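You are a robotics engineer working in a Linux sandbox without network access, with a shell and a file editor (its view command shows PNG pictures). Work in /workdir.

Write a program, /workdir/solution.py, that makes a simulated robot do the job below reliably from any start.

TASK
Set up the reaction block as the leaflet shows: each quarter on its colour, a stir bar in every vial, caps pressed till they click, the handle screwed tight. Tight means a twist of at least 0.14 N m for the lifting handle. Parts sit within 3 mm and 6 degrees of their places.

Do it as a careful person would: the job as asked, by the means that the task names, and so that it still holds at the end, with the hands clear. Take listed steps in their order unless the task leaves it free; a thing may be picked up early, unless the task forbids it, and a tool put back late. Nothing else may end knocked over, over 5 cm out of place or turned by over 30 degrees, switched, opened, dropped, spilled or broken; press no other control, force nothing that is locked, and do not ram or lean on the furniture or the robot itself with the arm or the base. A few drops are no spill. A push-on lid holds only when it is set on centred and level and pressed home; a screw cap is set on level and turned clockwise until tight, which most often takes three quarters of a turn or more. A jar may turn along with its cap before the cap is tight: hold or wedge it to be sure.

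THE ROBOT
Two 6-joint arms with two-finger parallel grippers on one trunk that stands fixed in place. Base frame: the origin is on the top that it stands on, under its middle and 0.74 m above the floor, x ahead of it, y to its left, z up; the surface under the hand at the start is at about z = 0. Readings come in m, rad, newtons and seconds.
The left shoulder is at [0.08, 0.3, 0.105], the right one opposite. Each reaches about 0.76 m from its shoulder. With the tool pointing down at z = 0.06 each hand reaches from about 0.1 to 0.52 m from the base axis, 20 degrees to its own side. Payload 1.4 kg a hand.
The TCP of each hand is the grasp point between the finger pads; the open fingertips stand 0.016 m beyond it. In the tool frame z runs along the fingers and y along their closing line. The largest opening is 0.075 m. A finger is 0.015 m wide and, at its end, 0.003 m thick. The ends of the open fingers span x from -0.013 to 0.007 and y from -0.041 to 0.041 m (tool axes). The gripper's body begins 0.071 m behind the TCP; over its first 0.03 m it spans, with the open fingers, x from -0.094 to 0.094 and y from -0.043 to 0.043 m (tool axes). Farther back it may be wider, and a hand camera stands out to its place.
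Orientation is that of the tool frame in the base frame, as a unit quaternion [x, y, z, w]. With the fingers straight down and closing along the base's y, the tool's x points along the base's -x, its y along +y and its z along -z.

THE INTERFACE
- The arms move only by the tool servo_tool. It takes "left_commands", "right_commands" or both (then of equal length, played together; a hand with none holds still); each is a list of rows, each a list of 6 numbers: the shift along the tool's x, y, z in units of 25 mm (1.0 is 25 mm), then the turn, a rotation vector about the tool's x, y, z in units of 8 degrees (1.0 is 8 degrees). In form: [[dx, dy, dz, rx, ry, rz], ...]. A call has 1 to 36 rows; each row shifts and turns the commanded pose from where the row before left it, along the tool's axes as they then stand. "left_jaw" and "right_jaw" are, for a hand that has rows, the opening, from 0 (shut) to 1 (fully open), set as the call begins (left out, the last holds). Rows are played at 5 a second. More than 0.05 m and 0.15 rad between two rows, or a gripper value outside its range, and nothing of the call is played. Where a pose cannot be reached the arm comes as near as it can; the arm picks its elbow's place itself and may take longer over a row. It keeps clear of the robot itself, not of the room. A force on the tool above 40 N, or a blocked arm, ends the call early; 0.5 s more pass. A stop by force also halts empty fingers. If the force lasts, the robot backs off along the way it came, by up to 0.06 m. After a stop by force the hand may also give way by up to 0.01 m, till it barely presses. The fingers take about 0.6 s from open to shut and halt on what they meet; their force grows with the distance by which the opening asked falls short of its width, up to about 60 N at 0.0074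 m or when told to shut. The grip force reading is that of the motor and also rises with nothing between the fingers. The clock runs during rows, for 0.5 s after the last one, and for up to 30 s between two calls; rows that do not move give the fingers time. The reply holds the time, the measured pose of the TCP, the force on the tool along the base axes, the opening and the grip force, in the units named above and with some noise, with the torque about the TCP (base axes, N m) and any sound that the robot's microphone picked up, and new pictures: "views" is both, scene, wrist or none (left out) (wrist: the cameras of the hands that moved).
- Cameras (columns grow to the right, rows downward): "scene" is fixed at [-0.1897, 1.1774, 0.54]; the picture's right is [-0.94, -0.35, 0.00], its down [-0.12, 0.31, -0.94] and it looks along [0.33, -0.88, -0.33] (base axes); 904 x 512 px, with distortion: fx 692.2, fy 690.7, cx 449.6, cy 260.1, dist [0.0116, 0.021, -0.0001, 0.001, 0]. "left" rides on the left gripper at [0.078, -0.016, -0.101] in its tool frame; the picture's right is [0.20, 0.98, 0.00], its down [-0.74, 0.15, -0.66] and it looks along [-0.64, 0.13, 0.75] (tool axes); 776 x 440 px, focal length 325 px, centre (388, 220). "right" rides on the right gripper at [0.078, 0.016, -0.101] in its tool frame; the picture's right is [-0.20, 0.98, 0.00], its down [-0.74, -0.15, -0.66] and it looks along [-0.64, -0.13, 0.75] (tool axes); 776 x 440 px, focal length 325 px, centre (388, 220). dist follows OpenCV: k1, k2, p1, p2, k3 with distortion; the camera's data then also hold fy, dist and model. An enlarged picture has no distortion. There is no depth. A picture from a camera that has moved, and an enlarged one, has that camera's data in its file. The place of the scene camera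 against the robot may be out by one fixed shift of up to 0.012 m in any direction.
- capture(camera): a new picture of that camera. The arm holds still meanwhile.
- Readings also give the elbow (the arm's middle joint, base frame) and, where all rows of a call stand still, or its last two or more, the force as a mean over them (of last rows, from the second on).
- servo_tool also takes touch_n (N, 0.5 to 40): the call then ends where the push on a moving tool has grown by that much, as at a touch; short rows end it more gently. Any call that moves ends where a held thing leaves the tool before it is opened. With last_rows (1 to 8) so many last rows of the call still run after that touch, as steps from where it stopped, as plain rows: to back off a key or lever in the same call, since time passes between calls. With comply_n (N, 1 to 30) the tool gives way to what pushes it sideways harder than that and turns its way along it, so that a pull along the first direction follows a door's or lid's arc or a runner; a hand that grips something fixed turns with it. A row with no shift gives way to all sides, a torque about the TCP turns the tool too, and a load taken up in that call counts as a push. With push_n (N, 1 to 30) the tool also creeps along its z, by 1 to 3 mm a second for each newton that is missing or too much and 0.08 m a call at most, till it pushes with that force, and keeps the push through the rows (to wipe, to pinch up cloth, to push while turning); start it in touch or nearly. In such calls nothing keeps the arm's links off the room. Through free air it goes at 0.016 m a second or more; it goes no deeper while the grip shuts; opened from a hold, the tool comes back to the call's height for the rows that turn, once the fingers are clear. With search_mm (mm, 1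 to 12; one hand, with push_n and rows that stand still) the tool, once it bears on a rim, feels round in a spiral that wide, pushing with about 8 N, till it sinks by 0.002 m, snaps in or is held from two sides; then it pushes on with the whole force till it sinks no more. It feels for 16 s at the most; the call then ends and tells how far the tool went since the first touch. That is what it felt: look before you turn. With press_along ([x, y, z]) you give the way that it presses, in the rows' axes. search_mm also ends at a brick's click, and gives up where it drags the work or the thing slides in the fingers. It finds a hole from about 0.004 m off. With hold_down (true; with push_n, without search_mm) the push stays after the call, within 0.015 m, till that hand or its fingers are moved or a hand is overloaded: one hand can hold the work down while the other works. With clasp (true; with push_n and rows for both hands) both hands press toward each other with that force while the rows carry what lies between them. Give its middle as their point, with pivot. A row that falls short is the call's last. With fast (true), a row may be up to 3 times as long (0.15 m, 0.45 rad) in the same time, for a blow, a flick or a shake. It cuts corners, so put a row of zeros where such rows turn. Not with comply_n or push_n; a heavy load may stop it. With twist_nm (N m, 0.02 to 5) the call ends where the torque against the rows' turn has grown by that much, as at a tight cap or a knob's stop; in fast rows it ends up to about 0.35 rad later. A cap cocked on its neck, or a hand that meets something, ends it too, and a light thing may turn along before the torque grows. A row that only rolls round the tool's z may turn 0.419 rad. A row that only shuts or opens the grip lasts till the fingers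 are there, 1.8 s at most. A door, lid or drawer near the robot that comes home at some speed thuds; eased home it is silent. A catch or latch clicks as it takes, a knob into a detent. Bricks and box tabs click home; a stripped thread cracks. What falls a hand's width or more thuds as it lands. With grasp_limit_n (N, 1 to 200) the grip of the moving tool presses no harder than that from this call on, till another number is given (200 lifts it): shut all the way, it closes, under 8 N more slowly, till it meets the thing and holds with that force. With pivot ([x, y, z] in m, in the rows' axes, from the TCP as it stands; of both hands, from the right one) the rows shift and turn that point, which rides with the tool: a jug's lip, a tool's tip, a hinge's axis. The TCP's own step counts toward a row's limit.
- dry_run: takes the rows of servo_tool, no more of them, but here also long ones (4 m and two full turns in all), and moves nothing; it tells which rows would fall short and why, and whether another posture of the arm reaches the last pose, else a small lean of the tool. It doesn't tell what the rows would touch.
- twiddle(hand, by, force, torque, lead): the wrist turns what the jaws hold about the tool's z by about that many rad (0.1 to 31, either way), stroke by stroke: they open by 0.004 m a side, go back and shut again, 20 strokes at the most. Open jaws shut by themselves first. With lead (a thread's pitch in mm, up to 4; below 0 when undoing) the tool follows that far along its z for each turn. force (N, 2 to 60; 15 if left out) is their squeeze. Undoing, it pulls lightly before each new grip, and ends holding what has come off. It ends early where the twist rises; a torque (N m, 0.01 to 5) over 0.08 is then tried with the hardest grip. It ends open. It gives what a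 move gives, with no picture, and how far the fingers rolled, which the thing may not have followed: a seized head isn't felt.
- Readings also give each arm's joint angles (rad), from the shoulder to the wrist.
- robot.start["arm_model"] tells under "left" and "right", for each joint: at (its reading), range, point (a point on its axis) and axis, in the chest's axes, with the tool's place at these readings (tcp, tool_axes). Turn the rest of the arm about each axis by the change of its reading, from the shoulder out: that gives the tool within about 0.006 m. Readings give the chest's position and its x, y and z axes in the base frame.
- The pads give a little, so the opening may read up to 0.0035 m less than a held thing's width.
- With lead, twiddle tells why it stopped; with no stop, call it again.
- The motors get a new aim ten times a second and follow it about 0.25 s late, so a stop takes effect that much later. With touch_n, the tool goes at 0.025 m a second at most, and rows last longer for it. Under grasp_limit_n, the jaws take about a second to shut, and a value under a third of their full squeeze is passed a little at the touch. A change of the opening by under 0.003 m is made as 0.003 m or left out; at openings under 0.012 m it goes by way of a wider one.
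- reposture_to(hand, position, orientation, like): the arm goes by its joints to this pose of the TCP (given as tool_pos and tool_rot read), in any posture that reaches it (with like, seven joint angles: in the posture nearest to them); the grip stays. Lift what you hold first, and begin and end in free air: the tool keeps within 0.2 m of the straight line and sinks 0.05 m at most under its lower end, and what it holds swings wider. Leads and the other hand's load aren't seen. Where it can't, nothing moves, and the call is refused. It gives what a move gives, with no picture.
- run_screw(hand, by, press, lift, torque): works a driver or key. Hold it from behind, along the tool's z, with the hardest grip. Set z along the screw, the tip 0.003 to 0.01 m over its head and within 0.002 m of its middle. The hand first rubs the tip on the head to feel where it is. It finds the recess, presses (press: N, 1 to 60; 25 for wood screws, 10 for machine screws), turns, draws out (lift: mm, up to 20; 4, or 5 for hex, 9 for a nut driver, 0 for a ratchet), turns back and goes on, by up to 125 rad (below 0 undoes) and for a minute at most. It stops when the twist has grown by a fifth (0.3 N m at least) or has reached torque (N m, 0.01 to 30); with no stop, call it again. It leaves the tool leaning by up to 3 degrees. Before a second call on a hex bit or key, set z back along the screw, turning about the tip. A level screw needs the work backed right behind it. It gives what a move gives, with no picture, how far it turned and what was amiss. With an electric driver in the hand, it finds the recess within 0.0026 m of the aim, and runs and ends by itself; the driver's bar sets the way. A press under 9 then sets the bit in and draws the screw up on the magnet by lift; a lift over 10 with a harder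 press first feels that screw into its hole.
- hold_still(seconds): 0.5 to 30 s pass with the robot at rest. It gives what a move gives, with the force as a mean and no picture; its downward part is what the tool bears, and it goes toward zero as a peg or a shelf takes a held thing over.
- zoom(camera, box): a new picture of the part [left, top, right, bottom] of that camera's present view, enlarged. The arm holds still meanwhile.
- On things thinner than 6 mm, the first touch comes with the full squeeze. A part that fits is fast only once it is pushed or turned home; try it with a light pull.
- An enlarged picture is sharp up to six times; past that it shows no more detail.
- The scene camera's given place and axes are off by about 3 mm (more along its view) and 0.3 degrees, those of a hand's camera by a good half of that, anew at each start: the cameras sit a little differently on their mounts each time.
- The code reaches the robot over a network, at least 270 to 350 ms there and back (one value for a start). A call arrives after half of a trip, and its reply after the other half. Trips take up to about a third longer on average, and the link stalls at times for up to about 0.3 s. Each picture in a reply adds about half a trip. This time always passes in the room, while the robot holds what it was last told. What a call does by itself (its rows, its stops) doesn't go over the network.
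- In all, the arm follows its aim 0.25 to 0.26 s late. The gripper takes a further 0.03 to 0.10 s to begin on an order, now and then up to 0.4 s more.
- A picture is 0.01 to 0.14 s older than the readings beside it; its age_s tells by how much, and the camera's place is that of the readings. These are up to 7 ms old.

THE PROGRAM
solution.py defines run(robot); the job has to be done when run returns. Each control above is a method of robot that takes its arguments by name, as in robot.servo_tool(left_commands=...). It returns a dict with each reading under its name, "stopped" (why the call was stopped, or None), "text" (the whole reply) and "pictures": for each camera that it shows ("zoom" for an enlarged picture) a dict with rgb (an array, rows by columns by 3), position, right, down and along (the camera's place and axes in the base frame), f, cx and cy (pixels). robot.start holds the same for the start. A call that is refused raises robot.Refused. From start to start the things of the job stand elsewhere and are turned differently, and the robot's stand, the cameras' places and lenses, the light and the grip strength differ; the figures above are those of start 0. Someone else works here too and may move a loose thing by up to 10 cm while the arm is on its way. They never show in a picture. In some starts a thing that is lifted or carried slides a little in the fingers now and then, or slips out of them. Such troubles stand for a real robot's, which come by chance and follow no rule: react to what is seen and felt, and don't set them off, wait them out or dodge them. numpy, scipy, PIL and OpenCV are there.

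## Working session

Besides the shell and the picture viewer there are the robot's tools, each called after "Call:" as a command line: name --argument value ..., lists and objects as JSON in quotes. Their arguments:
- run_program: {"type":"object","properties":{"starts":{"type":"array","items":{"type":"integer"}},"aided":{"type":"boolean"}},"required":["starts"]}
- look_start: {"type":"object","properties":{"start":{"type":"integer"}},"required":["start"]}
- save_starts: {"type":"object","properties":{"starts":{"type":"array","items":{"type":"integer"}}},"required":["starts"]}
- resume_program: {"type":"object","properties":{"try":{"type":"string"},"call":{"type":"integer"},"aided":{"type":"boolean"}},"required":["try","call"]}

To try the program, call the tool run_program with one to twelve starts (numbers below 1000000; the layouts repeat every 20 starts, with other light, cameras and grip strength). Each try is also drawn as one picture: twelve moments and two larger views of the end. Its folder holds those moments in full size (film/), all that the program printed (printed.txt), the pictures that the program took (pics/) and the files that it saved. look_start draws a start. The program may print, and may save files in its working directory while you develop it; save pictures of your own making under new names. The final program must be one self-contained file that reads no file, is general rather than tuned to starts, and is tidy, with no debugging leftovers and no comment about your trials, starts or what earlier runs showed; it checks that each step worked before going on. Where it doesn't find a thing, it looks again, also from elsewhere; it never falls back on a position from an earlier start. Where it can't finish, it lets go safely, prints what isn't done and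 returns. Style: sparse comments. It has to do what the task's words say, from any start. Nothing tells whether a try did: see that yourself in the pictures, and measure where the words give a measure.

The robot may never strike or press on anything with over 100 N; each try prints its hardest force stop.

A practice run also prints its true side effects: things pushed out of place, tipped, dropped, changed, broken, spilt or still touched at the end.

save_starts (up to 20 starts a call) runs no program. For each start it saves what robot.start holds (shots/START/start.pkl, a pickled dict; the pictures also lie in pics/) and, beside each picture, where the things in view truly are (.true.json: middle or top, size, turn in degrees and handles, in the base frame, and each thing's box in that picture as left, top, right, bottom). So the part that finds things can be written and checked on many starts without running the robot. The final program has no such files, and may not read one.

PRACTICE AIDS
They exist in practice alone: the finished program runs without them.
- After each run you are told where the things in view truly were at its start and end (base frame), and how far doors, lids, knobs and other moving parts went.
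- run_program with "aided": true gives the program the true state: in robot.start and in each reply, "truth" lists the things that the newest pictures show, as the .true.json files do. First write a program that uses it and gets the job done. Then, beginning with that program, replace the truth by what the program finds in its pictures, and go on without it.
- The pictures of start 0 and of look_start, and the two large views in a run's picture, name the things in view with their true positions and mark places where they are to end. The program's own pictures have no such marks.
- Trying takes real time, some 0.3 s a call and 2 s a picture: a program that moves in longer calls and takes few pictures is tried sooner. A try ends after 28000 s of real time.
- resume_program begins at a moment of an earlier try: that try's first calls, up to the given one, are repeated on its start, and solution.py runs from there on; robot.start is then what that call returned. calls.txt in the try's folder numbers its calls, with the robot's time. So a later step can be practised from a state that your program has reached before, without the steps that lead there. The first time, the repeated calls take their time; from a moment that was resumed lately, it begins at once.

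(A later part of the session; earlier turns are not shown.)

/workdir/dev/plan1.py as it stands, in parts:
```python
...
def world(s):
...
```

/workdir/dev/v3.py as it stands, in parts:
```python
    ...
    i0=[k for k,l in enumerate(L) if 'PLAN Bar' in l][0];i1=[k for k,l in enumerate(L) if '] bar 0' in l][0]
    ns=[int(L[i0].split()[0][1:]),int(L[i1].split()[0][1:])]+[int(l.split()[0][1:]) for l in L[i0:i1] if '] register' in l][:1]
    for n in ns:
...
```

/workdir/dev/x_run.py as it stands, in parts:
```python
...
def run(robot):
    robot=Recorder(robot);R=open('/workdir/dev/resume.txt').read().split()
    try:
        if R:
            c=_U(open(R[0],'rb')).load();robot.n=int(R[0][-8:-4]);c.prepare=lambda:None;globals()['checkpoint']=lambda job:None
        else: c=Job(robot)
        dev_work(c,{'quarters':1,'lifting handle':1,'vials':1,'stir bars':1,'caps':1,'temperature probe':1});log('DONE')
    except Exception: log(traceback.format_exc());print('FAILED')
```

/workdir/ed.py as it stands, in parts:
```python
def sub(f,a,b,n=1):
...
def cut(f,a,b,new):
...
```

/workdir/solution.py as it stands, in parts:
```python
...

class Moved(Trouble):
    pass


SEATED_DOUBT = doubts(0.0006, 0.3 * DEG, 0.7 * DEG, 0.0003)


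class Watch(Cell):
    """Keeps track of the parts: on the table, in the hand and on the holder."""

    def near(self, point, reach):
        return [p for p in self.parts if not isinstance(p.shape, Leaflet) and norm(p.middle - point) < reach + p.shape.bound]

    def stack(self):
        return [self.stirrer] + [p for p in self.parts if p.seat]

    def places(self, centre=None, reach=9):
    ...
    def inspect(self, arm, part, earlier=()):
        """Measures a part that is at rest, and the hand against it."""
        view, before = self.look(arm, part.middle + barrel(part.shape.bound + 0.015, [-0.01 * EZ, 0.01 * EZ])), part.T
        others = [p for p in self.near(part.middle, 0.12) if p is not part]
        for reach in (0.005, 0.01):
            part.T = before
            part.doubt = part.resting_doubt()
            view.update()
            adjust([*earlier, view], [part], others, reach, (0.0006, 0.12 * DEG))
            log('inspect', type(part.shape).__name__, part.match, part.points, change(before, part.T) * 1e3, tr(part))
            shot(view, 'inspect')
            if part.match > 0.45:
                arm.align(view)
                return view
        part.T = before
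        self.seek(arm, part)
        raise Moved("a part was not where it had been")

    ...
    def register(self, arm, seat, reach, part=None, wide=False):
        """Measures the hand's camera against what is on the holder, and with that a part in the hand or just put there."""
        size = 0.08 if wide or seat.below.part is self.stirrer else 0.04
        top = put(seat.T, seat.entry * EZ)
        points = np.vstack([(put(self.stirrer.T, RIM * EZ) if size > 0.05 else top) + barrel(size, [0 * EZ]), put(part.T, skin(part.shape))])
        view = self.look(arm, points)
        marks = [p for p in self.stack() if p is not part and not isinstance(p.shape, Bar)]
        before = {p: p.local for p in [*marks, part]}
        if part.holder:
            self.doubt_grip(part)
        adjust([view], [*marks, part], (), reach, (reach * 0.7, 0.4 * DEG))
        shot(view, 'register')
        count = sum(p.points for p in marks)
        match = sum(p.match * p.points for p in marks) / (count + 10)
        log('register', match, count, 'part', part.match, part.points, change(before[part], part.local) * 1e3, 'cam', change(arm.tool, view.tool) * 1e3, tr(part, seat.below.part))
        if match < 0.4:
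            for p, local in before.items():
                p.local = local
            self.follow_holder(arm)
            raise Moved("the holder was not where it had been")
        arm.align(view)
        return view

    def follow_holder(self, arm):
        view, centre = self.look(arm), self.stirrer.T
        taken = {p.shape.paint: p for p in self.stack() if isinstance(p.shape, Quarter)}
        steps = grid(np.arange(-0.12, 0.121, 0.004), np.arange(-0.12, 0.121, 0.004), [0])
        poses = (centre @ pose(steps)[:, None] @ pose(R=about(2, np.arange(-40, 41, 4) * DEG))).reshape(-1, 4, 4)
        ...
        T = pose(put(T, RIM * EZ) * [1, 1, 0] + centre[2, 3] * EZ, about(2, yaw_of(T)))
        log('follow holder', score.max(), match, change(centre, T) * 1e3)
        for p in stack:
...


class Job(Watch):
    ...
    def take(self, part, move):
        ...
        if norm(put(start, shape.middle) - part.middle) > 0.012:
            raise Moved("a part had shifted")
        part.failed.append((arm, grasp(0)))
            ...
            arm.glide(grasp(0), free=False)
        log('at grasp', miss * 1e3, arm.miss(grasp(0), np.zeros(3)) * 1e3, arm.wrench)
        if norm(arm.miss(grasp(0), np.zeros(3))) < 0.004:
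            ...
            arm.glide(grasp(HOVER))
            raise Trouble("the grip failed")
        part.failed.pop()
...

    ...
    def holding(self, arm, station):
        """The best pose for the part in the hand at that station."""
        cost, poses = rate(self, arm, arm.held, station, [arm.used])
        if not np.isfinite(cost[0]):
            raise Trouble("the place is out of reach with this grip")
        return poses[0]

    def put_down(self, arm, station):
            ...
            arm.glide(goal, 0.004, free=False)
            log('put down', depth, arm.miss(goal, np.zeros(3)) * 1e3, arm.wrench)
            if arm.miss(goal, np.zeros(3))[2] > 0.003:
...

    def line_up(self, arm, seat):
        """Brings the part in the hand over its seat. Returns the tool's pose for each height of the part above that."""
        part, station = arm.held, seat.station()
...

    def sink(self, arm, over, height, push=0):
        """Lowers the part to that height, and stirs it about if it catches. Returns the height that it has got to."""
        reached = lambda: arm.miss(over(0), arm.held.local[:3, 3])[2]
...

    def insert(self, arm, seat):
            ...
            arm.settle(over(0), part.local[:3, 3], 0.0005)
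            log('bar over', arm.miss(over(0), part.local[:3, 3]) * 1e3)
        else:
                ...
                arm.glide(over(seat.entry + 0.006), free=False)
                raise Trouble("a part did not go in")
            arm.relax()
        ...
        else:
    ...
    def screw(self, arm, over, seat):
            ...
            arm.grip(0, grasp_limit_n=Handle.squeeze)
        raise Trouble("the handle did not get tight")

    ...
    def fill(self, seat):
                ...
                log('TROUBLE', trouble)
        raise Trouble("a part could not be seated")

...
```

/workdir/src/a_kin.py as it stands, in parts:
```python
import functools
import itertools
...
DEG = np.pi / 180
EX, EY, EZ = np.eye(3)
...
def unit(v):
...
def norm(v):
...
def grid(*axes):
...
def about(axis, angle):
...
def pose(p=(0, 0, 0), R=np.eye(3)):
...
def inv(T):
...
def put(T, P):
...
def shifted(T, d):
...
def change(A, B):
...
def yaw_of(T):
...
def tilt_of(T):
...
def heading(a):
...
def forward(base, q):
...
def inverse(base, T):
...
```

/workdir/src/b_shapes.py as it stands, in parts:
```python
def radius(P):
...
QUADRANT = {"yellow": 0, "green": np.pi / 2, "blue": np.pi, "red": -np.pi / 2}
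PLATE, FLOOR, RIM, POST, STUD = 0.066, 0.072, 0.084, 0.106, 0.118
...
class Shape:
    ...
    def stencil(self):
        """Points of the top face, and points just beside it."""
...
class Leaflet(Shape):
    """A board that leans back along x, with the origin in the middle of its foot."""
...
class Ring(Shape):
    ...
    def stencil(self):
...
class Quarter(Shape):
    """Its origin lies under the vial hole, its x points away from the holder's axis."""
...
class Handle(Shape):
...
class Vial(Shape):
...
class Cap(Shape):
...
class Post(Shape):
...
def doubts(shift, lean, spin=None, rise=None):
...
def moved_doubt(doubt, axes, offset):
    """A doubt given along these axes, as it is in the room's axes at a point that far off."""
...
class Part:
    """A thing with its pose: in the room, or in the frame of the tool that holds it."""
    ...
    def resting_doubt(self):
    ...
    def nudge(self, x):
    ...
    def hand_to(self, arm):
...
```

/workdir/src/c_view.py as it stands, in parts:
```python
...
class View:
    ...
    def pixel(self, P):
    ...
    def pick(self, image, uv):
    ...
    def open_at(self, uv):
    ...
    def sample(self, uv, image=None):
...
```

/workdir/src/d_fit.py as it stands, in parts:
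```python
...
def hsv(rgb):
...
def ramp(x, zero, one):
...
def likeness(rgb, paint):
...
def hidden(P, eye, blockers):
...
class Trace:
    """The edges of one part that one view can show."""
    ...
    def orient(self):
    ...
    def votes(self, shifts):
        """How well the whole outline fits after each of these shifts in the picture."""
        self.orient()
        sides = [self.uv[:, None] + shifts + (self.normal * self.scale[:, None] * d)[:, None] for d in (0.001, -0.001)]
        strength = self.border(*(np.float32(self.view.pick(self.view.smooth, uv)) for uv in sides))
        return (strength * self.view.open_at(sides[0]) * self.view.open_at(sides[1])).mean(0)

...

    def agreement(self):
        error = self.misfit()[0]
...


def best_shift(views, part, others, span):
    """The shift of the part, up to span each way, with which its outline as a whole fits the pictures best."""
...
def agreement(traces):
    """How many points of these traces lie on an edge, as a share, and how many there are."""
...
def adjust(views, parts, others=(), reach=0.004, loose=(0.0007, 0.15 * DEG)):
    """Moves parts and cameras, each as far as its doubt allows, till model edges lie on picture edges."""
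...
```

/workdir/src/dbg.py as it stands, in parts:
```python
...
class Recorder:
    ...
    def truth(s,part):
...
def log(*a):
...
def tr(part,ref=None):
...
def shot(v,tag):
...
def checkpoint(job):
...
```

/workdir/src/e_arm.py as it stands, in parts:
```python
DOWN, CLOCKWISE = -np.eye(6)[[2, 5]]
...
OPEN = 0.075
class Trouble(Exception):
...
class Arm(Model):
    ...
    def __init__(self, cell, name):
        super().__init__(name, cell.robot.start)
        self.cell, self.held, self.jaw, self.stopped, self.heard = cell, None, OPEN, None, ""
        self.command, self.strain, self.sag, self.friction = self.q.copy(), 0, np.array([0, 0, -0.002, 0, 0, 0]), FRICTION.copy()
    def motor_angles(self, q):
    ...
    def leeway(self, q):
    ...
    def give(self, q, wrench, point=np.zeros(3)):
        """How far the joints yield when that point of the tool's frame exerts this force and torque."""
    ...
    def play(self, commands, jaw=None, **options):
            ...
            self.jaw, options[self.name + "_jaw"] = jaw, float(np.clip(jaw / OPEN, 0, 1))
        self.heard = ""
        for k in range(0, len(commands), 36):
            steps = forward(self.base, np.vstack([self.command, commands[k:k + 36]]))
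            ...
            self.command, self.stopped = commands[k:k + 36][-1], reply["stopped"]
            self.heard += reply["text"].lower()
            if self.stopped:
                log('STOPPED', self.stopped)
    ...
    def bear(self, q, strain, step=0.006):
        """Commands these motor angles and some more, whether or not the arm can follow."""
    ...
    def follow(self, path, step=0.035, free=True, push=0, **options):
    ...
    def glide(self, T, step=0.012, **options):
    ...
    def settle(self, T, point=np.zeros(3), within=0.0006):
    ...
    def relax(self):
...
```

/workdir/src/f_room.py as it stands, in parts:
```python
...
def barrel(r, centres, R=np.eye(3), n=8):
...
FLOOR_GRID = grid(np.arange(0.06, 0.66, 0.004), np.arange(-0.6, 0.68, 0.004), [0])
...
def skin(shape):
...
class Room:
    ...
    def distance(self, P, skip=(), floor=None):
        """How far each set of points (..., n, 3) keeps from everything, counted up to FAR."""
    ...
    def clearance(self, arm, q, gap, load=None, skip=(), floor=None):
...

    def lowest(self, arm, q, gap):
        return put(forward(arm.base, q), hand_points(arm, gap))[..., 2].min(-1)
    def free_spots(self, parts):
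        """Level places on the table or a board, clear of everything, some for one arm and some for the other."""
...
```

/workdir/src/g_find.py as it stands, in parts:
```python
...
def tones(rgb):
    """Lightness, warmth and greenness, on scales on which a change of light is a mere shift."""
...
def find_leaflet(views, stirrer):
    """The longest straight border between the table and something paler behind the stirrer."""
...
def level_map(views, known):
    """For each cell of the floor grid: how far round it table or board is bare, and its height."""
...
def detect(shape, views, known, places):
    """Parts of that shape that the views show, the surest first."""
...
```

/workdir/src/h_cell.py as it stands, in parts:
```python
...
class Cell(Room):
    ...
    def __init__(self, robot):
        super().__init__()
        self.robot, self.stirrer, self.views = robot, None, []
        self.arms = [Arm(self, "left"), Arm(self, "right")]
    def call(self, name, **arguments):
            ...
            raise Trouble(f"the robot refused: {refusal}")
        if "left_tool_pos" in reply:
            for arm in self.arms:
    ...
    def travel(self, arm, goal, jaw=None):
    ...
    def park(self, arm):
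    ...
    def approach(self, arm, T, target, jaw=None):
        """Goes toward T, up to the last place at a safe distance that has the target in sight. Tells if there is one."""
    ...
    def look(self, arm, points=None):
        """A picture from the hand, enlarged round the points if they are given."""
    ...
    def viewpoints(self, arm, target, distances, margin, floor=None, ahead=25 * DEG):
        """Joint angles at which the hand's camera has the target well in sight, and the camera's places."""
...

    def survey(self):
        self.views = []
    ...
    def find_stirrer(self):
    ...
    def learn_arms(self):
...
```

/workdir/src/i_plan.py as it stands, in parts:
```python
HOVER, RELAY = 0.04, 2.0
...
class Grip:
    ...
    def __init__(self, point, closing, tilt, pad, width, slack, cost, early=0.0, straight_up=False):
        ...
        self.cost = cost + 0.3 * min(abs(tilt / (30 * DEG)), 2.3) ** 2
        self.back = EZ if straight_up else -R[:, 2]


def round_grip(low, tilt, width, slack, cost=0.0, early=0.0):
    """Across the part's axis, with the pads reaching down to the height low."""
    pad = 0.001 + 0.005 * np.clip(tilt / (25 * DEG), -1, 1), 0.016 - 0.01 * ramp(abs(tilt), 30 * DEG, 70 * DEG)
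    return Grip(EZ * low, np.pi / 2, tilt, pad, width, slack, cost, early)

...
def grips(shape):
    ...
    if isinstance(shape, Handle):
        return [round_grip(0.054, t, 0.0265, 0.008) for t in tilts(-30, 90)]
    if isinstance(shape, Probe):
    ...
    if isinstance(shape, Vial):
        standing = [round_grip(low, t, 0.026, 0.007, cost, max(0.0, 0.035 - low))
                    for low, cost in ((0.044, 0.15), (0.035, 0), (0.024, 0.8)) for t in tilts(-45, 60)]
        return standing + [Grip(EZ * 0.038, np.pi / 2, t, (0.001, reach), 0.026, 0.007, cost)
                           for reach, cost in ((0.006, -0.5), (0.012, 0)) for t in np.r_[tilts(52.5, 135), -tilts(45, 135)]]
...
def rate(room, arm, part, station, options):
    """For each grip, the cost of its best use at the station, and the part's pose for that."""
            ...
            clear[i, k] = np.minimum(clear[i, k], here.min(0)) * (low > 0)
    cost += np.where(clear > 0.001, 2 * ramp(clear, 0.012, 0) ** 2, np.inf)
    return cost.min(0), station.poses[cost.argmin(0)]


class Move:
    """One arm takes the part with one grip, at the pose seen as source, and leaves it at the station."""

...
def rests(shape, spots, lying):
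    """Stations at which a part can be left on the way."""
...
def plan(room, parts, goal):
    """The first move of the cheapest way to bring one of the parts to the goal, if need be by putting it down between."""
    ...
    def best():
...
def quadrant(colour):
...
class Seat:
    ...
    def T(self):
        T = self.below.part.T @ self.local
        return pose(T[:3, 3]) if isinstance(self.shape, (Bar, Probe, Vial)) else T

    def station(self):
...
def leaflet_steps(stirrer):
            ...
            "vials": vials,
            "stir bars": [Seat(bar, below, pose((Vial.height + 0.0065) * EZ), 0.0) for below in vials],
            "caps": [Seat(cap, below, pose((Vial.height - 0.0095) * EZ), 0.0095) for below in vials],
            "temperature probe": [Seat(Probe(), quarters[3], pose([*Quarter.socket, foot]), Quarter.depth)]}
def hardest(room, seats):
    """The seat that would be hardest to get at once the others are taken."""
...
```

```bash
cd /workdir && cat > /tmp/e2.py <<'E'
import sys; sys.path.insert(0,'/workdir')
from ed import *
D='src/d_fit.py'
cut(D,'def best_shift','def agreement','''def best_shift(views, parts, others, span):
    """The shift of the parts, up to span each way, with which their outlines as a whole fit the pictures best."""
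    shifts, score = grid(*[np.linspace(-span, span, 21)] * 3), 0
    for view in views:
        traces = [t for t in (Trace(view, part, [*parts, *others]) for part in parts) if len(t.P)]
        for t in traces:
            t.orient()
            middle, step = t.world.mean(0), span / 12 * t.scale.mean()
            moves = np.round((view.pixel(middle + shifts) - view.pixel(middle)) / step) @ [1, 1j]
            cells, index = np.unique(moves, return_inverse=True)
            score = score + t.votes(np.c_[cells.real, cells.imag] * step)[index] / sum(len(t.P) for t in traces)
    return shifts[(score - 0.06 * (norm(shifts) / span) ** 2).argmax()]


''')
sub(D,'''        """How well the whole outline fits after each of these shifts in the picture."""
        self.orient()
''','''        """How much of the outline fits after each of these shifts in the picture."""
''')
sub(D,"self.view.open_at(sides[1])).mean(0)","self.view.open_at(sides[1])).sum(0)")
P='src/i_plan.py'
sub(P,"round_grip(low, t, 0.026, 0.007, cost","round_grip(low, t, 0.0272, 0.007, cost")
sub(P,"(0.001, reach), 0.026, 0.007, cost)","(0.001, reach), 0.0272, 0.007, cost)")
sub(P,"round_grip(0.054, t, 0.0265, 0.008)","round_grip(0.055, t, 0.028, 0.0075)")
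sub(P,'''    cost += np.where(clear > 0.001, 2 * ramp(clear, 0.012, 0) ** 2, np.inf)
''','''    cost += np.where(clear > 0.001, 2 * ramp(clear, 0.012, 0) ** 2, np.inf)
    i, k = np.nonzero(np.isfinite(cost) & station.final)
    if len(i):
        eyes = (forward(arm.base, q[4, i, k]) @ arm.mount)[:, :3, 3]
        cost[i, k] += room.dimness(eyes, station.poses[i, :3, 3] + station.rise * EZ, (part, *station.skip))
''')
sub(P,'''        T = self.below.part.T @ self.local
        return pose(T[:3, 3]) if isinstance(self.shape, (Bar, Probe, Vial)) else T
''','''        return self.below.part.T @ self.local

    def confine(self):
        """Keeps its part upright and within the play that it has there."""
        off = inv(self.T) @ self.part.T
        shift = off[:3, 3] * [1, 1, 0]
        spin = 0 if self.shape.symmetric else np.clip(yaw_of(off), -1.5 * DEG, 1.5 * DEG)
        self.part.T = self.T @ pose(shift * self.shape.play / max(norm(shift), self.shape.play), about(2, spin))
        self.part.doubt = doubts(0.6 * self.shape.play, 0.3 * DEG, 0.7 * DEG, 0.0003)
''')
sub(P,"(Vial.height + 0.0065) * EZ","(Vial.height + 0.0085) * EZ")
sub(P,"(Vial.height - 0.0095) * EZ), 0.0095)","(Vial.height - 0.0078) * EZ), 0.0078)")
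R='src/f_room.py'
sub(R,'''    def lowest(self''','''    def dimness(self, eyes, targets, skip=()):
        """A cost for looking at the targets from a low angle, or past other things."""
        way = unit(eyes - targets)
        rays = np.reshape(targets, (-1, 1, 3)) + way[:, None] * np.arange(0.015, 0.11, 0.008)[:, None]
        return 0.7 * (1 - way[:, 2] ** 2) + 1.3 * ramp(self.distance(rays, skip, -1), 0.012, -0.003)

    def lowest(self''')
C='src/h_cell.py'
sub(C,"self.robot, self.stirrer, self.views = robot, None, []","self.robot, self.stirrer, self.views, self.clicks = robot, None, [], 0")
sub(C,'''        if "left_tool_pos" in reply:''','''        self.clicks += any(word in str(reply.get("heard")) for word in ("snap", "click"))
        if reply.get("heard"): log('HEARD', reply["heard"])
        if "left_tool_pos" in reply:''')
sub(C,'''    def survey(self):''','''    def look_down(self, arm, target, size, skip=()):
        """A picture of the target from as nearly straight above as the hand gets."""
        q, eyes = map(np.vstack, zip(*(self.viewpoints(arm, target, (0.19, 0.22, 0.26), 0.015, ahead=a * DEG) for a in (14, 21))))
        if not len(q):
            raise Trouble("no place to look from")
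        self.travel(arm, q[(3 * radius(unit(eyes - target)) + self.dimness(eyes, target + 0.04 * EZ, skip) + 0.08 * norm(q - arm.angles)).argmin()])
        return self.look(arm, target + barrel(size, [0 * EZ, 0.06 * EZ]))

    def survey(self):''')
E_='src/e_arm.py'
sub(E_,'self.cell, self.held, self.jaw, self.stopped, self.heard = cell, None, OPEN, None, ""','self.cell, self.held, self.jaw, self.stopped = cell, None, OPEN, None')
sub(E_,'''        self.heard = ""
''','')
sub(E_,'''            self.heard += reply["text"].lower()
''','')
E
python3 /tmp/e2.py && cat > src/j_job.py <<'E'
class Moved(Trouble):
    pass


class Watch(Cell):
    """Keeps track of the parts: on the table, in the hand and on the holder."""

    def near(self, point, reach):
        return [p for p in self.parts if not isinstance(p.shape, Leaflet) and norm(p.middle - point) < reach + p.shape.bound]

    def stack(self):
        return [self.stirrer] + [seat.part for seats in self.steps.values() for seat in seats if seat.part]

    def marks(self):
        return [p for p in self.stack() if not isinstance(p.shape, Bar)]

    def places(self, centre=None, reach=9):
        P = FLOOR_GRID + 0.003 * EZ
        P = P[(P[:, 0] > 0.09) & (radius(P - (0 if centre is None else centre)) < reach)]
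        return P[self.distance(P[:, None] + 0.01 * EZ, [p for p in self.parts[2:] if not p.seat], -1) > 0.004]

    def take_stock(self, views):
        places = self.places()
        for shape in self.shapes:
            missing = shape.count - sum(p.shape is shape for p in self.parts)
            if missing:
                self.parts += detect(shape, views, [p for p in self.parts if not isinstance(p.shape, Leaflet)], places)[:missing]

    def inspect(self, arm, part, earlier=()):
        """Measures a part that is at rest, and the hand against it."""
        view, before = self.look(arm, part.middle + barrel(part.shape.bound + 0.015, [-0.01 * EZ, 0.01 * EZ])), part.T
        others = [p for p in self.near(part.middle, 0.12) if p is not part]
        part.T = shifted(before, best_shift([*earlier, view], [part], others, 0.014))
        part.doubt = part.resting_doubt()
        adjust([*earlier, view], [part], others, 0.003, (0.0006, 0.12 * DEG))
        log('inspect', type(part.shape).__name__, agreement(view.traces), change(before, part.T) * 1e3, tr(part))
        shot(view, 'inspect')
        if agreement(view.traces)[0] < 0.42:
            part.T = before
            self.seek(arm, part)
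            raise Moved("a part was not where it had been")
        arm.align(view)
        return view

    def seek(self, arm, part):
        views = [self.look(arm)]
        self.parts.remove(part)
        for more in (None, 0, 1):
            if more is not None:
                q, eyes = self.viewpoints(arm, part.middle * [1, 1, 0], (0.26, 0.3), 0.025, 0.11)
                if not len(q):
                    break
                self.travel(arm, q[(norm(eyes[:, None] - [v.eye for v in views]).min(1).clip(0, 0.1) - 0.02 * norm(q - arm.angles)).argmax()])
                views.append(self.look(arm))
            found = detect(part.shape, views, self.near(part.middle, 0.3), self.places(part.middle, 0.14))
            log('seek', [(p.middle, round(p.score, 2), round(p.match, 2)) for p in found])
            shot(views[-1], 'seek')
            if found and more is not None:
                part.T = found[0].T
                self.parts.append(part)
                return

    def doubt_grip(self, part, loose=1):
        tool, sway = part.holder.tool, min(part.shape.sway * loose, 6 * DEG)
        doubt = np.diag(np.array([0.002 * loose, 0.001, 0.003 * loose, sway / 2, sway, sway / 2]) ** 2)
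        part.doubt = moved_doubt(doubt, tool[:3, :3], part.T[:3, 3] - put(tool, 0.008 * EZ))

    def check_grip(self, view, part, others=()):
        """Measures the part in the hand, and looks for it more widely if it has slid."""
        self.doubt_grip(part)
        adjust([view], [part], others, 0.003)
        if part.match < 0.5 and part.points > 10:
            start, tries = part.gripped, [(part.match + 0.1, part.local, part.gripped)]
            for angle in np.array([0, -6, 6, -12, 12, -20, 20, -30, 30]) * DEG:
                part.local = pose(0.008 * EZ, about(1, angle)) @ pose(-0.008 * EZ) @ start
                part.T = shifted(part.T, best_shift([view], [part], others, 0.012))
                part.gripped = part.local
                self.doubt_grip(part, 3)
                adjust([view], [part], others, 0.003)
                tries.append((part.match - 0.2 * abs(angle), part.local, part.local))
            log('SLID?', np.array([t[0] for t in tries]))
            part.match, part.local, part.gripped = max(tries, key=lambda t: t[0])
        part.holder.used = part.holder.used.moved_to(inv(part.local))

    def align(self, view, reach, loose=()):
        """Measures the hand's camera against what is on the holder, and with that some loose parts."""
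        marks, arm = self.marks(), view.arm
        before, load = {p: p.local for p in [*marks, *loose]}, [arm.held] if arm.held else []
        if reach > 0.004:
            view.nudge(np.r_[-best_shift([view], marks, load, 2 * reach), 0, 0, 0])
        adjust([view], [*marks, *loose], load, min(reach, 0.004), (reach * 0.7, 0.4 * DEG))
        match, count = agreement(t for t in view.traces if t.part in marks)
        log('align', match, count, 'cam', change(arm.tool, view.tool) * 1e3)
        if match < 0.4:
            shot(view, 'lost')
            for p, local in before.items():
                p.local = local
            self.follow_holder(arm)
            raise Moved("the holder was not where it had been")
        for p in marks[1:]:
            p.seat.confine()
        arm.align(view)

    def look_at_seat(self, arm, seat, part, wide=False):
        if wide or seat.below.part is self.stirrer:
            around = put(self.stirrer.T, RIM * EZ) + barrel(0.08, [0 * EZ])
        else:
            around = put(seat.T, seat.entry * EZ) + barrel(0.045, [0 * EZ])
        return self.look(arm, np.vstack([around, put(part.T, skin(part.shape))]))

    def register(self, arm, seat, reach, wide=False):
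        """Measures the seat and the part in the hand in one picture."""
        view, before = self.look_at_seat(arm, seat, arm.held, wide), arm.held.local
        self.align(view, reach)
        traces = view.traces
        self.check_grip(view, arm.held, self.marks())
        view.traces += traces
        log('held', arm.held.match, arm.held.points, change(before, arm.held.local) * 1e3, tr(arm.held, seat.below.part))
        shot(view, 'register')

    def follow_holder(self, arm):
        view, centre = self.look(arm), self.stirrer.T
        taken = {p.shape.paint: p for p in self.stack() if isinstance(p.shape, Quarter)}
        steps = grid(np.arange(-0.12, 0.121, 0.004), np.arange(-0.12, 0.121, 0.004), [0])
        poses = (centre @ pose(steps)[:, None] @ pose(R=about(2, np.arange(-40, 41, 4) * DEG))).reshape(-1, 4, 4)
        score = np.zeros(len(poses))
        for colour in QUADRANT:
            inner, outer = Quarter(colour).stencil() if colour in taken else (spots(0.009, 0, 8), spots(0.017, 0, 8))
            outer = spots(0.011, Quarter.height - 0.002, 6) if colour in taken else outer
            like = likeness(view.smooth, colour) * (hsv(view.smooth)[..., 2] > 0.25)
            for P, weight in ((inner[::1 + len(inner) // 12], 1), (outer, -0.5)):
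                uv = view.pixel(put(poses @ quadrant(colour), P))
                score += weight * (view.pick(like, uv) * view.open_at(uv)).mean(1)
        stack, marks = self.stack(), self.marks()
        before = {p: p.T for p in stack}
        for p in stack:
            p.T = poses[score.argmax()] @ inv(centre) @ p.T
        cam = view.cam
        adjust([view], marks, [arm.held] if arm.held else [], 0.006, (0.006, 2 * DEG))
        match = agreement(view.traces)[0]
        shot(view, 'follow')
        T = cam @ inv(view.cam) @ self.stirrer.T
        T = pose(put(T, RIM * EZ) * [1, 1, 0] + centre[2, 3] * EZ, about(2, yaw_of(T)))
        log('follow holder', score.max(), match, change(centre, T) * 1e3)
        for p in stack:
            p.T = (T @ inv(centre) if match > 0.45 else np.eye(4)) @ before[p]

    def sits(self, view, seat, part):
        """Measures a part that has been let go. Tells whether it rests in its seat."""
        part.T = shifted(part.T, (seat.T - part.T)[2, 3] * EZ)
        part.doubt = moved_doubt(doubts(0.0015, 2.5 * DEG, part.shape.spin, 0.003), np.eye(3), np.zeros(3))
        self.align(view, 0.004, [part])
        off = inv(seat.T) @ part.T
        log('verify', off[:3, 3] * 1e3, np.degrees([tilt_of(off), yaw_of(off)]), part.match, part.points, REC.truth(part))
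        shot(view, 'verify')
        if isinstance(part.shape, Vial): log('floor', self.floor_contrast(view, part))
        low, level = (0.002, 3 * DEG) if isinstance(part.shape, (Ring, Quarter)) else (0.003, 5.5 * DEG)
        return part.match > 0.45 and part.points > 20 and off[2, 3] < low and tilt_of(off) < level and radius(off[:3, 3]) < 0.003

    def verify(self, arm, seat, part):
        if self.sits(self.look_at_seat(arm, seat, part), seat, part):
            return
        if self.sits(self.look_down(arm, put(seat.T, seat.entry * EZ), part.shape.bound + 0.03, [part]), seat, part):
            return
        if part.match < 0.45:
            self.seek(arm, part)
        raise Trouble("a part did not come to rest in its seat")

    def floor_contrast(self, view, vial):
        """How uneven the vial's floor looks through its mouth."""
        P = grid(np.arange(-10, 11) * 1e-3, np.arange(-10, 11) * 1e-3, [0.004])
        eye = put(inv(vial.T), view.eye)
        P = put(vial.T, P[(radius(P) < 0.0095) & (radius(P + (eye - P) * (Vial.height - 0.004) / eye[2]) < 0.0115)])
        P = P[view.open_at(view.pixel(P)) & ~hidden(P, view.eye, [(p.shape, p.T) for p in self.marks() if isinstance(p.shape, Handle)])]
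        light = tones(view.sample(view.pixel(P), cv2.GaussianBlur(view.smooth, (0, 0), view.f / 800)))[:, 0]
        log('floor points', len(P), np.degrees(np.arccos(unit(eye)[2])))
        return np.ptp(np.percentile(light, [4, 96])) if len(P) > 60 else 0.0

    def verify_bar(self, arm, seat, part):
        vial = seat.below.part
        part.T = vial.T @ pose(0.005 * EZ)
        view = self.look_down(arm, part.middle, 0.04, [vial, part])
        self.align(view, 0.005)
        log('bar', self.floor_contrast(view, vial), REC.truth(part))
        shot(view, 'bar')


class Job(Watch):
    def prepare(self):
        self.survey()
        self.find_stirrer()
        self.learn_arms()
        self.parts.append(find_leaflet(self.views, self.stirrer) or Part(Leaflet(), pose(self.stirrer.T[:3, 3] + 0.14 * EX)))
        self.steps = leaflet_steps(self.stirrer)
        shapes = dict.fromkeys(seat.shape for seats in self.steps.values() for seat in seats)
        self.shapes = sorted(shapes, key=lambda shape: (shape.paint == "label", isinstance(shape, (Probe, Bar))))
        self.take_stock(self.views)
        self.level = level_map(self.views, [p for p in self.parts if p.shape.paint != "label" and p is not self.parts[1]])
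        for part in self.parts:
            if isinstance(part.shape, (Probe, Handle)):
                self.fixtures.append(Part(Post(0.006, 0.03 if isinstance(part.shape, Probe) else 0.014), pose(part.T[:3, 3])))
            log('found', type(part.shape).__name__, part.middle * 1e3, np.degrees(tilt_of(part.T)))
        self.ground = 0.012

    def take(self, part, move):
        arm, grip, shape = move.arm, move.grip, part.shape
        arm.drift, start, twist = np.zeros(6), part.T, inv(part.T) @ move.source
        grasp = lambda back: shifted(part.T @ twist @ grip.T, (part.T @ twist)[:3, :3] @ grip.back * back)
        views = [self.inspect(arm, part)] if self.approach(arm, grasp(HOVER), part.middle, grip.opening) else []
        self.travel(arm, inverse(arm.base, grasp(HOVER)), grip.opening)
        self.inspect(arm, part, views)
        if norm(put(start, shape.middle) - part.middle) > 0.015:
            raise Moved("a part had shifted")
        part.failed.append((arm, grasp(0)))
        arm.glide(grasp(0.022))
        arm.settle(grasp(0.022), within=0.001)
        arm.glide(grasp(0), 0.008, free=False)
        miss = arm.miss(grasp(0), np.zeros(3))
        if 0.0012 < norm(miss) < 0.005:
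            arm.glide(grasp(0), free=False)
        log('at grasp', miss * 1e3, arm.miss(grasp(0), np.zeros(3)) * 1e3, arm.wrench)
        if norm(arm.miss(grasp(0), np.zeros(3))) < 0.004:
            arm.grip(0, grasp_limit_n=shape.squeeze)
            log('gap', arm.gap, grip.width)
        if not -0.0045 < arm.gap - grip.width < 0.003:
            arm.grip(grip.opening)
            arm.glide(grasp(HOVER))
            raise Trouble("the grip failed")
        part.failed.pop()
        part.T = arm.tool @ inv(grip.T)
        part.hand_to(arm)
        arm.held, arm.held_gap, arm.used = part, arm.gap, grip
        arm.glide(shifted(arm.tool, 0.036 * (part.T[:3, 2] if isinstance(shape, Probe) else EZ)))

    def release(self, arm):
        part, grip = arm.held, arm.used
        back = part.T[:3, :3] @ grip.back
        part.hand_to(None)
        arm.held = None
        arm.grip(grip.opening)
        arm.glide(shifted(arm.tool, back * HOVER))

    def holding(self, arm, station):
        """The best pose for the part in the hand at that station."""
        cost, poses = rate(self, arm, arm.held, station, [arm.used])
        if not np.isfinite(cost[0]):
            raise Trouble("the place is out of reach with this grip")
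        return poses[0]

    def put_down(self, arm, station):
        part, T = arm.held, self.holding(arm, station)
        self.travel(arm, inverse(arm.base, shifted(T, station.rise * EZ) @ inv(part.local)))
        view = self.look(arm, put(part.T, skin(part.shape) * 1.3))
        self.check_grip(view, part)
        shot(view, 'in hand')
        arm.glide(shifted(T, 0.008 * EZ) @ inv(part.local))
        for depth in (0.003, 0.006, 0.009):
            goal = shifted(T, -depth * EZ) @ inv(part.local)
            arm.glide(goal, 0.004, free=False)
            log('put down', depth, arm.miss(goal, np.zeros(3)) * 1e3, arm.wrench)
            if arm.miss(goal, np.zeros(3))[2] > 0.003:
                break
        arm.relax()
        self.release(arm)

    def empty(self, arm):
        """Puts down what the hand holds, or looks for what it has lost."""
        part = arm.held
        try:
            if arm.gap > arm.held_gap - 0.005:
                spots = self.free_spots([part])
                stations = rests(part.shape, spots, False) * (not isinstance(part.shape, Probe)) + rests(part.shape, spots, True) * part.shape.symmetric
                costs = [rate(self, arm, part, s, [arm.used])[0][0] + 9 * (s.poses[0, 2, 2] < 0.5) for s in stations]
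                return self.put_down(arm, stations[np.argmin(costs)])
        except Slipped:
            pass
        part.hand_to(None)
        arm.held = None
        log('LOST', type(part.shape).__name__, part.middle * 1e3)
        self.seek(arm, part)
        log('TRUTH', REC.truth(part))

    def line_up(self, arm, seat):
        """Brings the part in the hand over its seat. Returns the tool's pose for each height of the part above that."""
        part, station = arm.held, seat.station()
        spin = inv(seat.T) @ (self.first_stroke(arm, station) if isinstance(seat.shape, Handle) else self.holding(arm, station))
        over = lambda height: shifted(seat.T @ spin, height * EZ) @ inv(part.local)
        if self.approach(arm, over(station.rise), put(self.stirrer.T, RIM * EZ)):
            self.register(arm, seat, 0.006, True)
        self.travel(arm, inverse(arm.base, over(station.rise)))
        for k, height in enumerate([station.rise] + [seat.entry + 0.004] * 3):
            arm.settle(over(height), part.local[:3, 3], 0.0012)
            before = arm.miss(over(height), part.local[:3, 3])
            self.register(arm, seat, 0.002 if k else 0.005)
            miss = arm.miss(over(height), part.local[:3, 3])
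            log('line up', k, miss * 1e3, np.degrees(change(arm.tool, over(height))[3:]))
            if k and norm(miss - before) < 0.001:
                break
        arm.settle(over(height), part.local[:3, 3], 0.0005)
        return over

    def sink(self, arm, over, height, push=0):
        """Lowers the part to that height, and stirs it about if it catches. Returns the height that it has got to."""
        reached = lambda: arm.miss(over(0), arm.held.local[:3, 3])[2]
        arm.glide(over(height), 0.005, free=False, push=push)
        for size in (0.0015, 0.003):
            log('sink', height, arm.miss(over(0), arm.held.local[:3, 3]) * 1e3, arm.wrench)
            if reached() > height + 0.0035:
                ring = heading(np.arange(13) * np.pi / 4) * size * ramp(np.arange(13), 12, 9)[:, None]
                path = inverse(arm.base, np.array([shifted(over(reached()), d) for d in ring]))
                arm.follow(path, 0.004, free=False, push=min((reached() - height) / 0.003, 2.5))
            else:
                break
        return reached()

    def enter(self, arm, seat):
        """Brings the part in the hand into the mouth of its seat, and on as far as the fingers can follow."""
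        shape, failure = seat.shape, None
        for _ in range(5 if isinstance(shape, (Handle, Probe)) else 3):
            try:
                over = self.line_up(arm, seat)
            except Moved as moved:
                failure = moved
                continue
            if isinstance(shape, Bar):
                arm.settle(over(0), arm.held.local[:3, 3], 0.0005)
                log('bar over', arm.miss(over(0), arm.held.local[:3, 3]) * 1e3)
                return over
            height, inside = self.sink(arm, over, max(seat.entry - 0.008, 0)), seat.entry - 0.003
            if height < inside and height > arm.used.early + 0.001 and shape.fall:
                height = self.sink(arm, over, arm.used.early, 0.7)
            if height < min(inside, shape.fall or 1):
                return over
            arm.glide(over(seat.entry + 0.006), free=False)
            failure = Trouble("a part did not go in")
            log('TROUBLE', failure, height)
        raise failure

    def insert(self, arm, seat):
        part, clicks = arm.held, self.clicks
        over = self.enter(arm, seat)
        if isinstance(part.shape, Cap):
            self.press(arm, over, part.local[:3, 3], 20, clicks)
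        elif isinstance(part.shape, Handle):
            self.screw(arm, over)
        elif not isinstance(part.shape, Bar):
            arm.relax()
        self.release(arm)
        (self.verify_bar if isinstance(part.shape, Bar) else self.verify)(arm, seat, part)
        if isinstance(part.shape, Cap):
            self.thumb(arm, seat, part, over(0)[:3, :3], clicks)
        part.seat, seat.part = seat, part
        if not isinstance(part.shape, Bar):
            seat.confine()

    def press(self, arm, over, point, most, clicks):
        """Bears straight down, harder and harder till it clicks, and steers against the hand's sliding aside."""
        height = lambda: arm.miss(over(0), point)[2]
        steer = np.zeros(6)
        for force in (f for f in (4, 7, 10, 13, 16, 20, 24, 28) if f <= most):
            if self.clicks > clicks or height() < -0.005:
                break
            q = inverse(arm.base, over(height()))
            arm.bear(arm.motor_angles(q), arm.give(q, force * DOWN, point) + force * steer)
            steer += 0.6 * (inverse(arm.base, over(height())) - arm.angles) / max(force, 6)
            log('press', force, arm.miss(over(0), point) * 1e3, np.degrees(change(over(0), arm.tool)[3:]), arm.wrench, arm.gap)
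        arm.relax()

    def thumb(self, arm, seat, cap, R, clicks):
        """Presses a cap that has not clicked yet with the tips of the shut fingers."""
        tip = np.array([0.001 - 0.006 * np.clip(R[2, 0] / 0.1, -1, 1), 0, 0.016])
        over = lambda height: pose(put(cap.T, Cap.height * EZ) + height * EZ - R @ tip, R)
        for _ in range(2):
            if self.clicks > clicks:
                return
            self.travel(arm, inverse(arm.base, shifted(over(0), -0.03 * R[:, 2])), 0.01)
            self.verify(arm, seat, cap)
            self.travel(arm, inverse(arm.base, over(0.015)))
            arm.grip(0, grasp_limit_n=10)
            arm.settle(over(0.004), tip)
            arm.glide(over(0), 0.004, free=False)
            self.press(arm, over, tip, 28, clicks)
            arm.glide(shifted(over(0), -0.03 * R[:, 2]), free=False)
        if self.clicks == clicks:
            raise Trouble("a cap did not click")

    def strokes(self, arm, T, local):
        """Turns of the handle, running clockwise, over the widest range that is free."""
        angles = np.arange(180, -181, -5) * DEG
        tools = T @ pose(R=about(2, angles)) @ inv(local)
        q = inverse(arm.base, tools)
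        good = (arm.leeway(q) > 0.04) & (abs(q[:, 4]) < 0.7)
        good[good] = self.clearance(arm, q[good], arm.used.opening, skip=[arm.held]) > 0.004
        runs = [list(run) for ok, run in itertools.groupby(range(len(q)), good.__getitem__) if ok]
        return angles[min(runs, key=lambda run: abs(np.array(run) - 36).min())] if runs else angles[36:37]

    def first_stroke(self, arm, station):
        T = self.holding(arm, station)
        angles = self.strokes(arm, T, arm.held.local)
        station.poses = T @ pose(R=about(2, angles[angles < 61 * DEG][:6]))
        return self.holding(arm, station)

    def screw(self, arm, over):
        """Turns the handle, stroke by stroke, till the twist stops it twice running, the second time with a fresh grip."""
        local, T = arm.held.local, over(0) @ arm.held.local
        angles = self.strokes(arm, T, local)
        turned = lambda: yaw_of(inv(T) @ arm.held.T)
        path = lambda angles: inverse(arm.base, shifted(T, 0.002 * EZ) @ pose(R=about(2, angles)) @ inv(local))
        stroke, total, stalled = angles[angles < 1e-3][:28], 0, False
        log('strokes', np.degrees(angles[[0, -1]]), arm.held.T[:3, 3] * 1e3)
        while total < 50:
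            arm.follow(path(stroke), 0.012 if stalled else 0.025, free=False, push=1, twist_nm=0.2)
            gain, stopped = stroke[0] - turned(), "torque" in (arm.stopped or "")
            total += max(gain, 0.3)
            log('stroke', total / 2 / np.pi, np.degrees(gain), (arm.held.T - T)[:3, 3] * 1e3, arm.wrench, arm.gap)
            if stalled and stopped and gain < 20 * DEG:
                return arm.relax()
            stalled, stroke = stopped, angles[max(0, abs(angles).argmin() - 8):][:28]
            arm.grip(arm.used.opening)
            arm.follow(path(np.linspace(turned(), stroke[0], 20)))
            arm.grip(0, grasp_limit_n=Handle.squeeze)
        self.release(arm)
        raise Trouble("the handle did not get tight")

    def fetch(self, seat):
        """Takes a part for the seat, and brings it there or to a place on the way."""
        loose = lambda: [p for p in self.parts if p.shape is seat.shape and not p.seat]
        if not loose():
            self.survey()
            self.take_stock(self.views)
        if not loose():
            raise Missing("a part was not found")
        part, move = plan(self, loose(), seat.station())
        log('PLAN', type(seat.shape).__name__, seat.shape.paint, move.cost, move.arm.name, part.middle * 1e3, 'tilt', np.degrees(np.arccos(-move.grip.T[2, 2])),
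            '' if move.station.final else 'relay', move.station.poses[0][:3, 3] * 1e3)
        if not np.isfinite(move.cost):
            raise Missing("a part is out of reach")
        self.take(part, move)
        if move.station.final:
            self.insert(move.arm, seat)
        else:
            self.put_down(move.arm, move.station)

    def fill(self, seat):
        failure = Trouble("a part could not be seated")
        for _ in range(8):
            try:
                for arm in self.arms:
                    if arm.held:
                        self.empty(arm)
                self.fetch(seat)
            except Missing:
                raise
            except Trouble as trouble:
                failure = trouble
                log('TROUBLE', trouble)
            if seat.part:
                return
        raise failure

    def work(self):
        self.prepare()
        for name, seats in self.steps.items():
            while any(s.part is None for s in seats):
                checkpoint(self)
                self.fill(hardest(self, [s for s in seats if s.part is None]))
        for arm in self.arms:
            self.park(arm)
E
python3 - <<'E'
import sys; sys.path.insert(0,'/workdir')
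from ed import *
sub('src/j_job.py','''class Moved(Trouble):
    pass
''','''class Moved(Trouble):
    pass


class Missing(Trouble):
    pass
''')
sub('src/i_plan.py','''        self.back = EZ if straight_up else -R[:, 2]
''','''        self.back = EZ if straight_up else -R[:, 2]

    def moved_to(self, T):
        grip = copy.copy(self)
        grip.T = T
        return grip
''')
sub('src/a_kin.py','import functools','import copy\nimport functools')
E
./build.sh src/dbg.py dev/x_run.py
```

```text
2184 solution.py
```

```bash
cd /workdir && ls && wc -l src/*.py dev/x_run.py && cat dev/x_run.py && cat build.sh && cat dev/resume.txt
```

```text
__pycache__
build.sh
dev
devlib.py
ed.py
layouts.txt
mont.py
old
pics
rec.py
runs
shots
solution.py
src
start0
view
   138 src/a_kin.py
   276 src/b_shapes.py
    77 src/c_view.py
   180 src/d_fit.py
    54 src/dbg.py
   206 src/e_arm.py
   136 src/f_room.py
   249 src/g_find.py
   157 src/h_cell.py
   216 src/i_plan.py
   472 src/j_job.py
    23 dev/x_run.py
  2184 total
def dev_work(c,order):
    c.prepare()
    for name in order:
        seats=c.steps[name];done=[]
        while True:
            todo=[s for s in seats if s.part is None and s not in done and s.below.part is not None][:9]
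            if not todo or len(done)>=order[name]: break
            checkpoint(c)
            s=todo[-1] if order[name]==1 and name=='quarters' else hardest(c,todo);done.append(s)
            try: c.fill(s)
            except Trouble as t:
                log('GIVEUP',name,t)
                for a in c.arms:
                    if a.held: c.release(a)
    for a in c.arms: c.park(a)
def run(robot):
    robot=Recorder(robot);R=open('/workdir/dev/resume.txt').read().split()
    try:
        if R:
            c=_U(open(R[0],'rb')).load();robot.n=int(R[0][-8:-4]);c.prepare=lambda:None;globals()['checkpoint']=lambda job:None
        else: c=Job(robot)
        dev_work(c,{'quarters':1,'lifting handle':1,'vials':1,'stir bars':1,'caps':1,'temperature probe':1});log('DONE')
    except Exception: log(traceback.format_exc());print('FAILED')
#!/bin/bash
# build.sh EXTRA... : concatenates src/[a-z]_*.py and the extras into solution.py
cd /workdir; cat src/[a-z]_*.py "$@" > solution.py; python3 -m py_compile solution.py && wc -l solution.py
```

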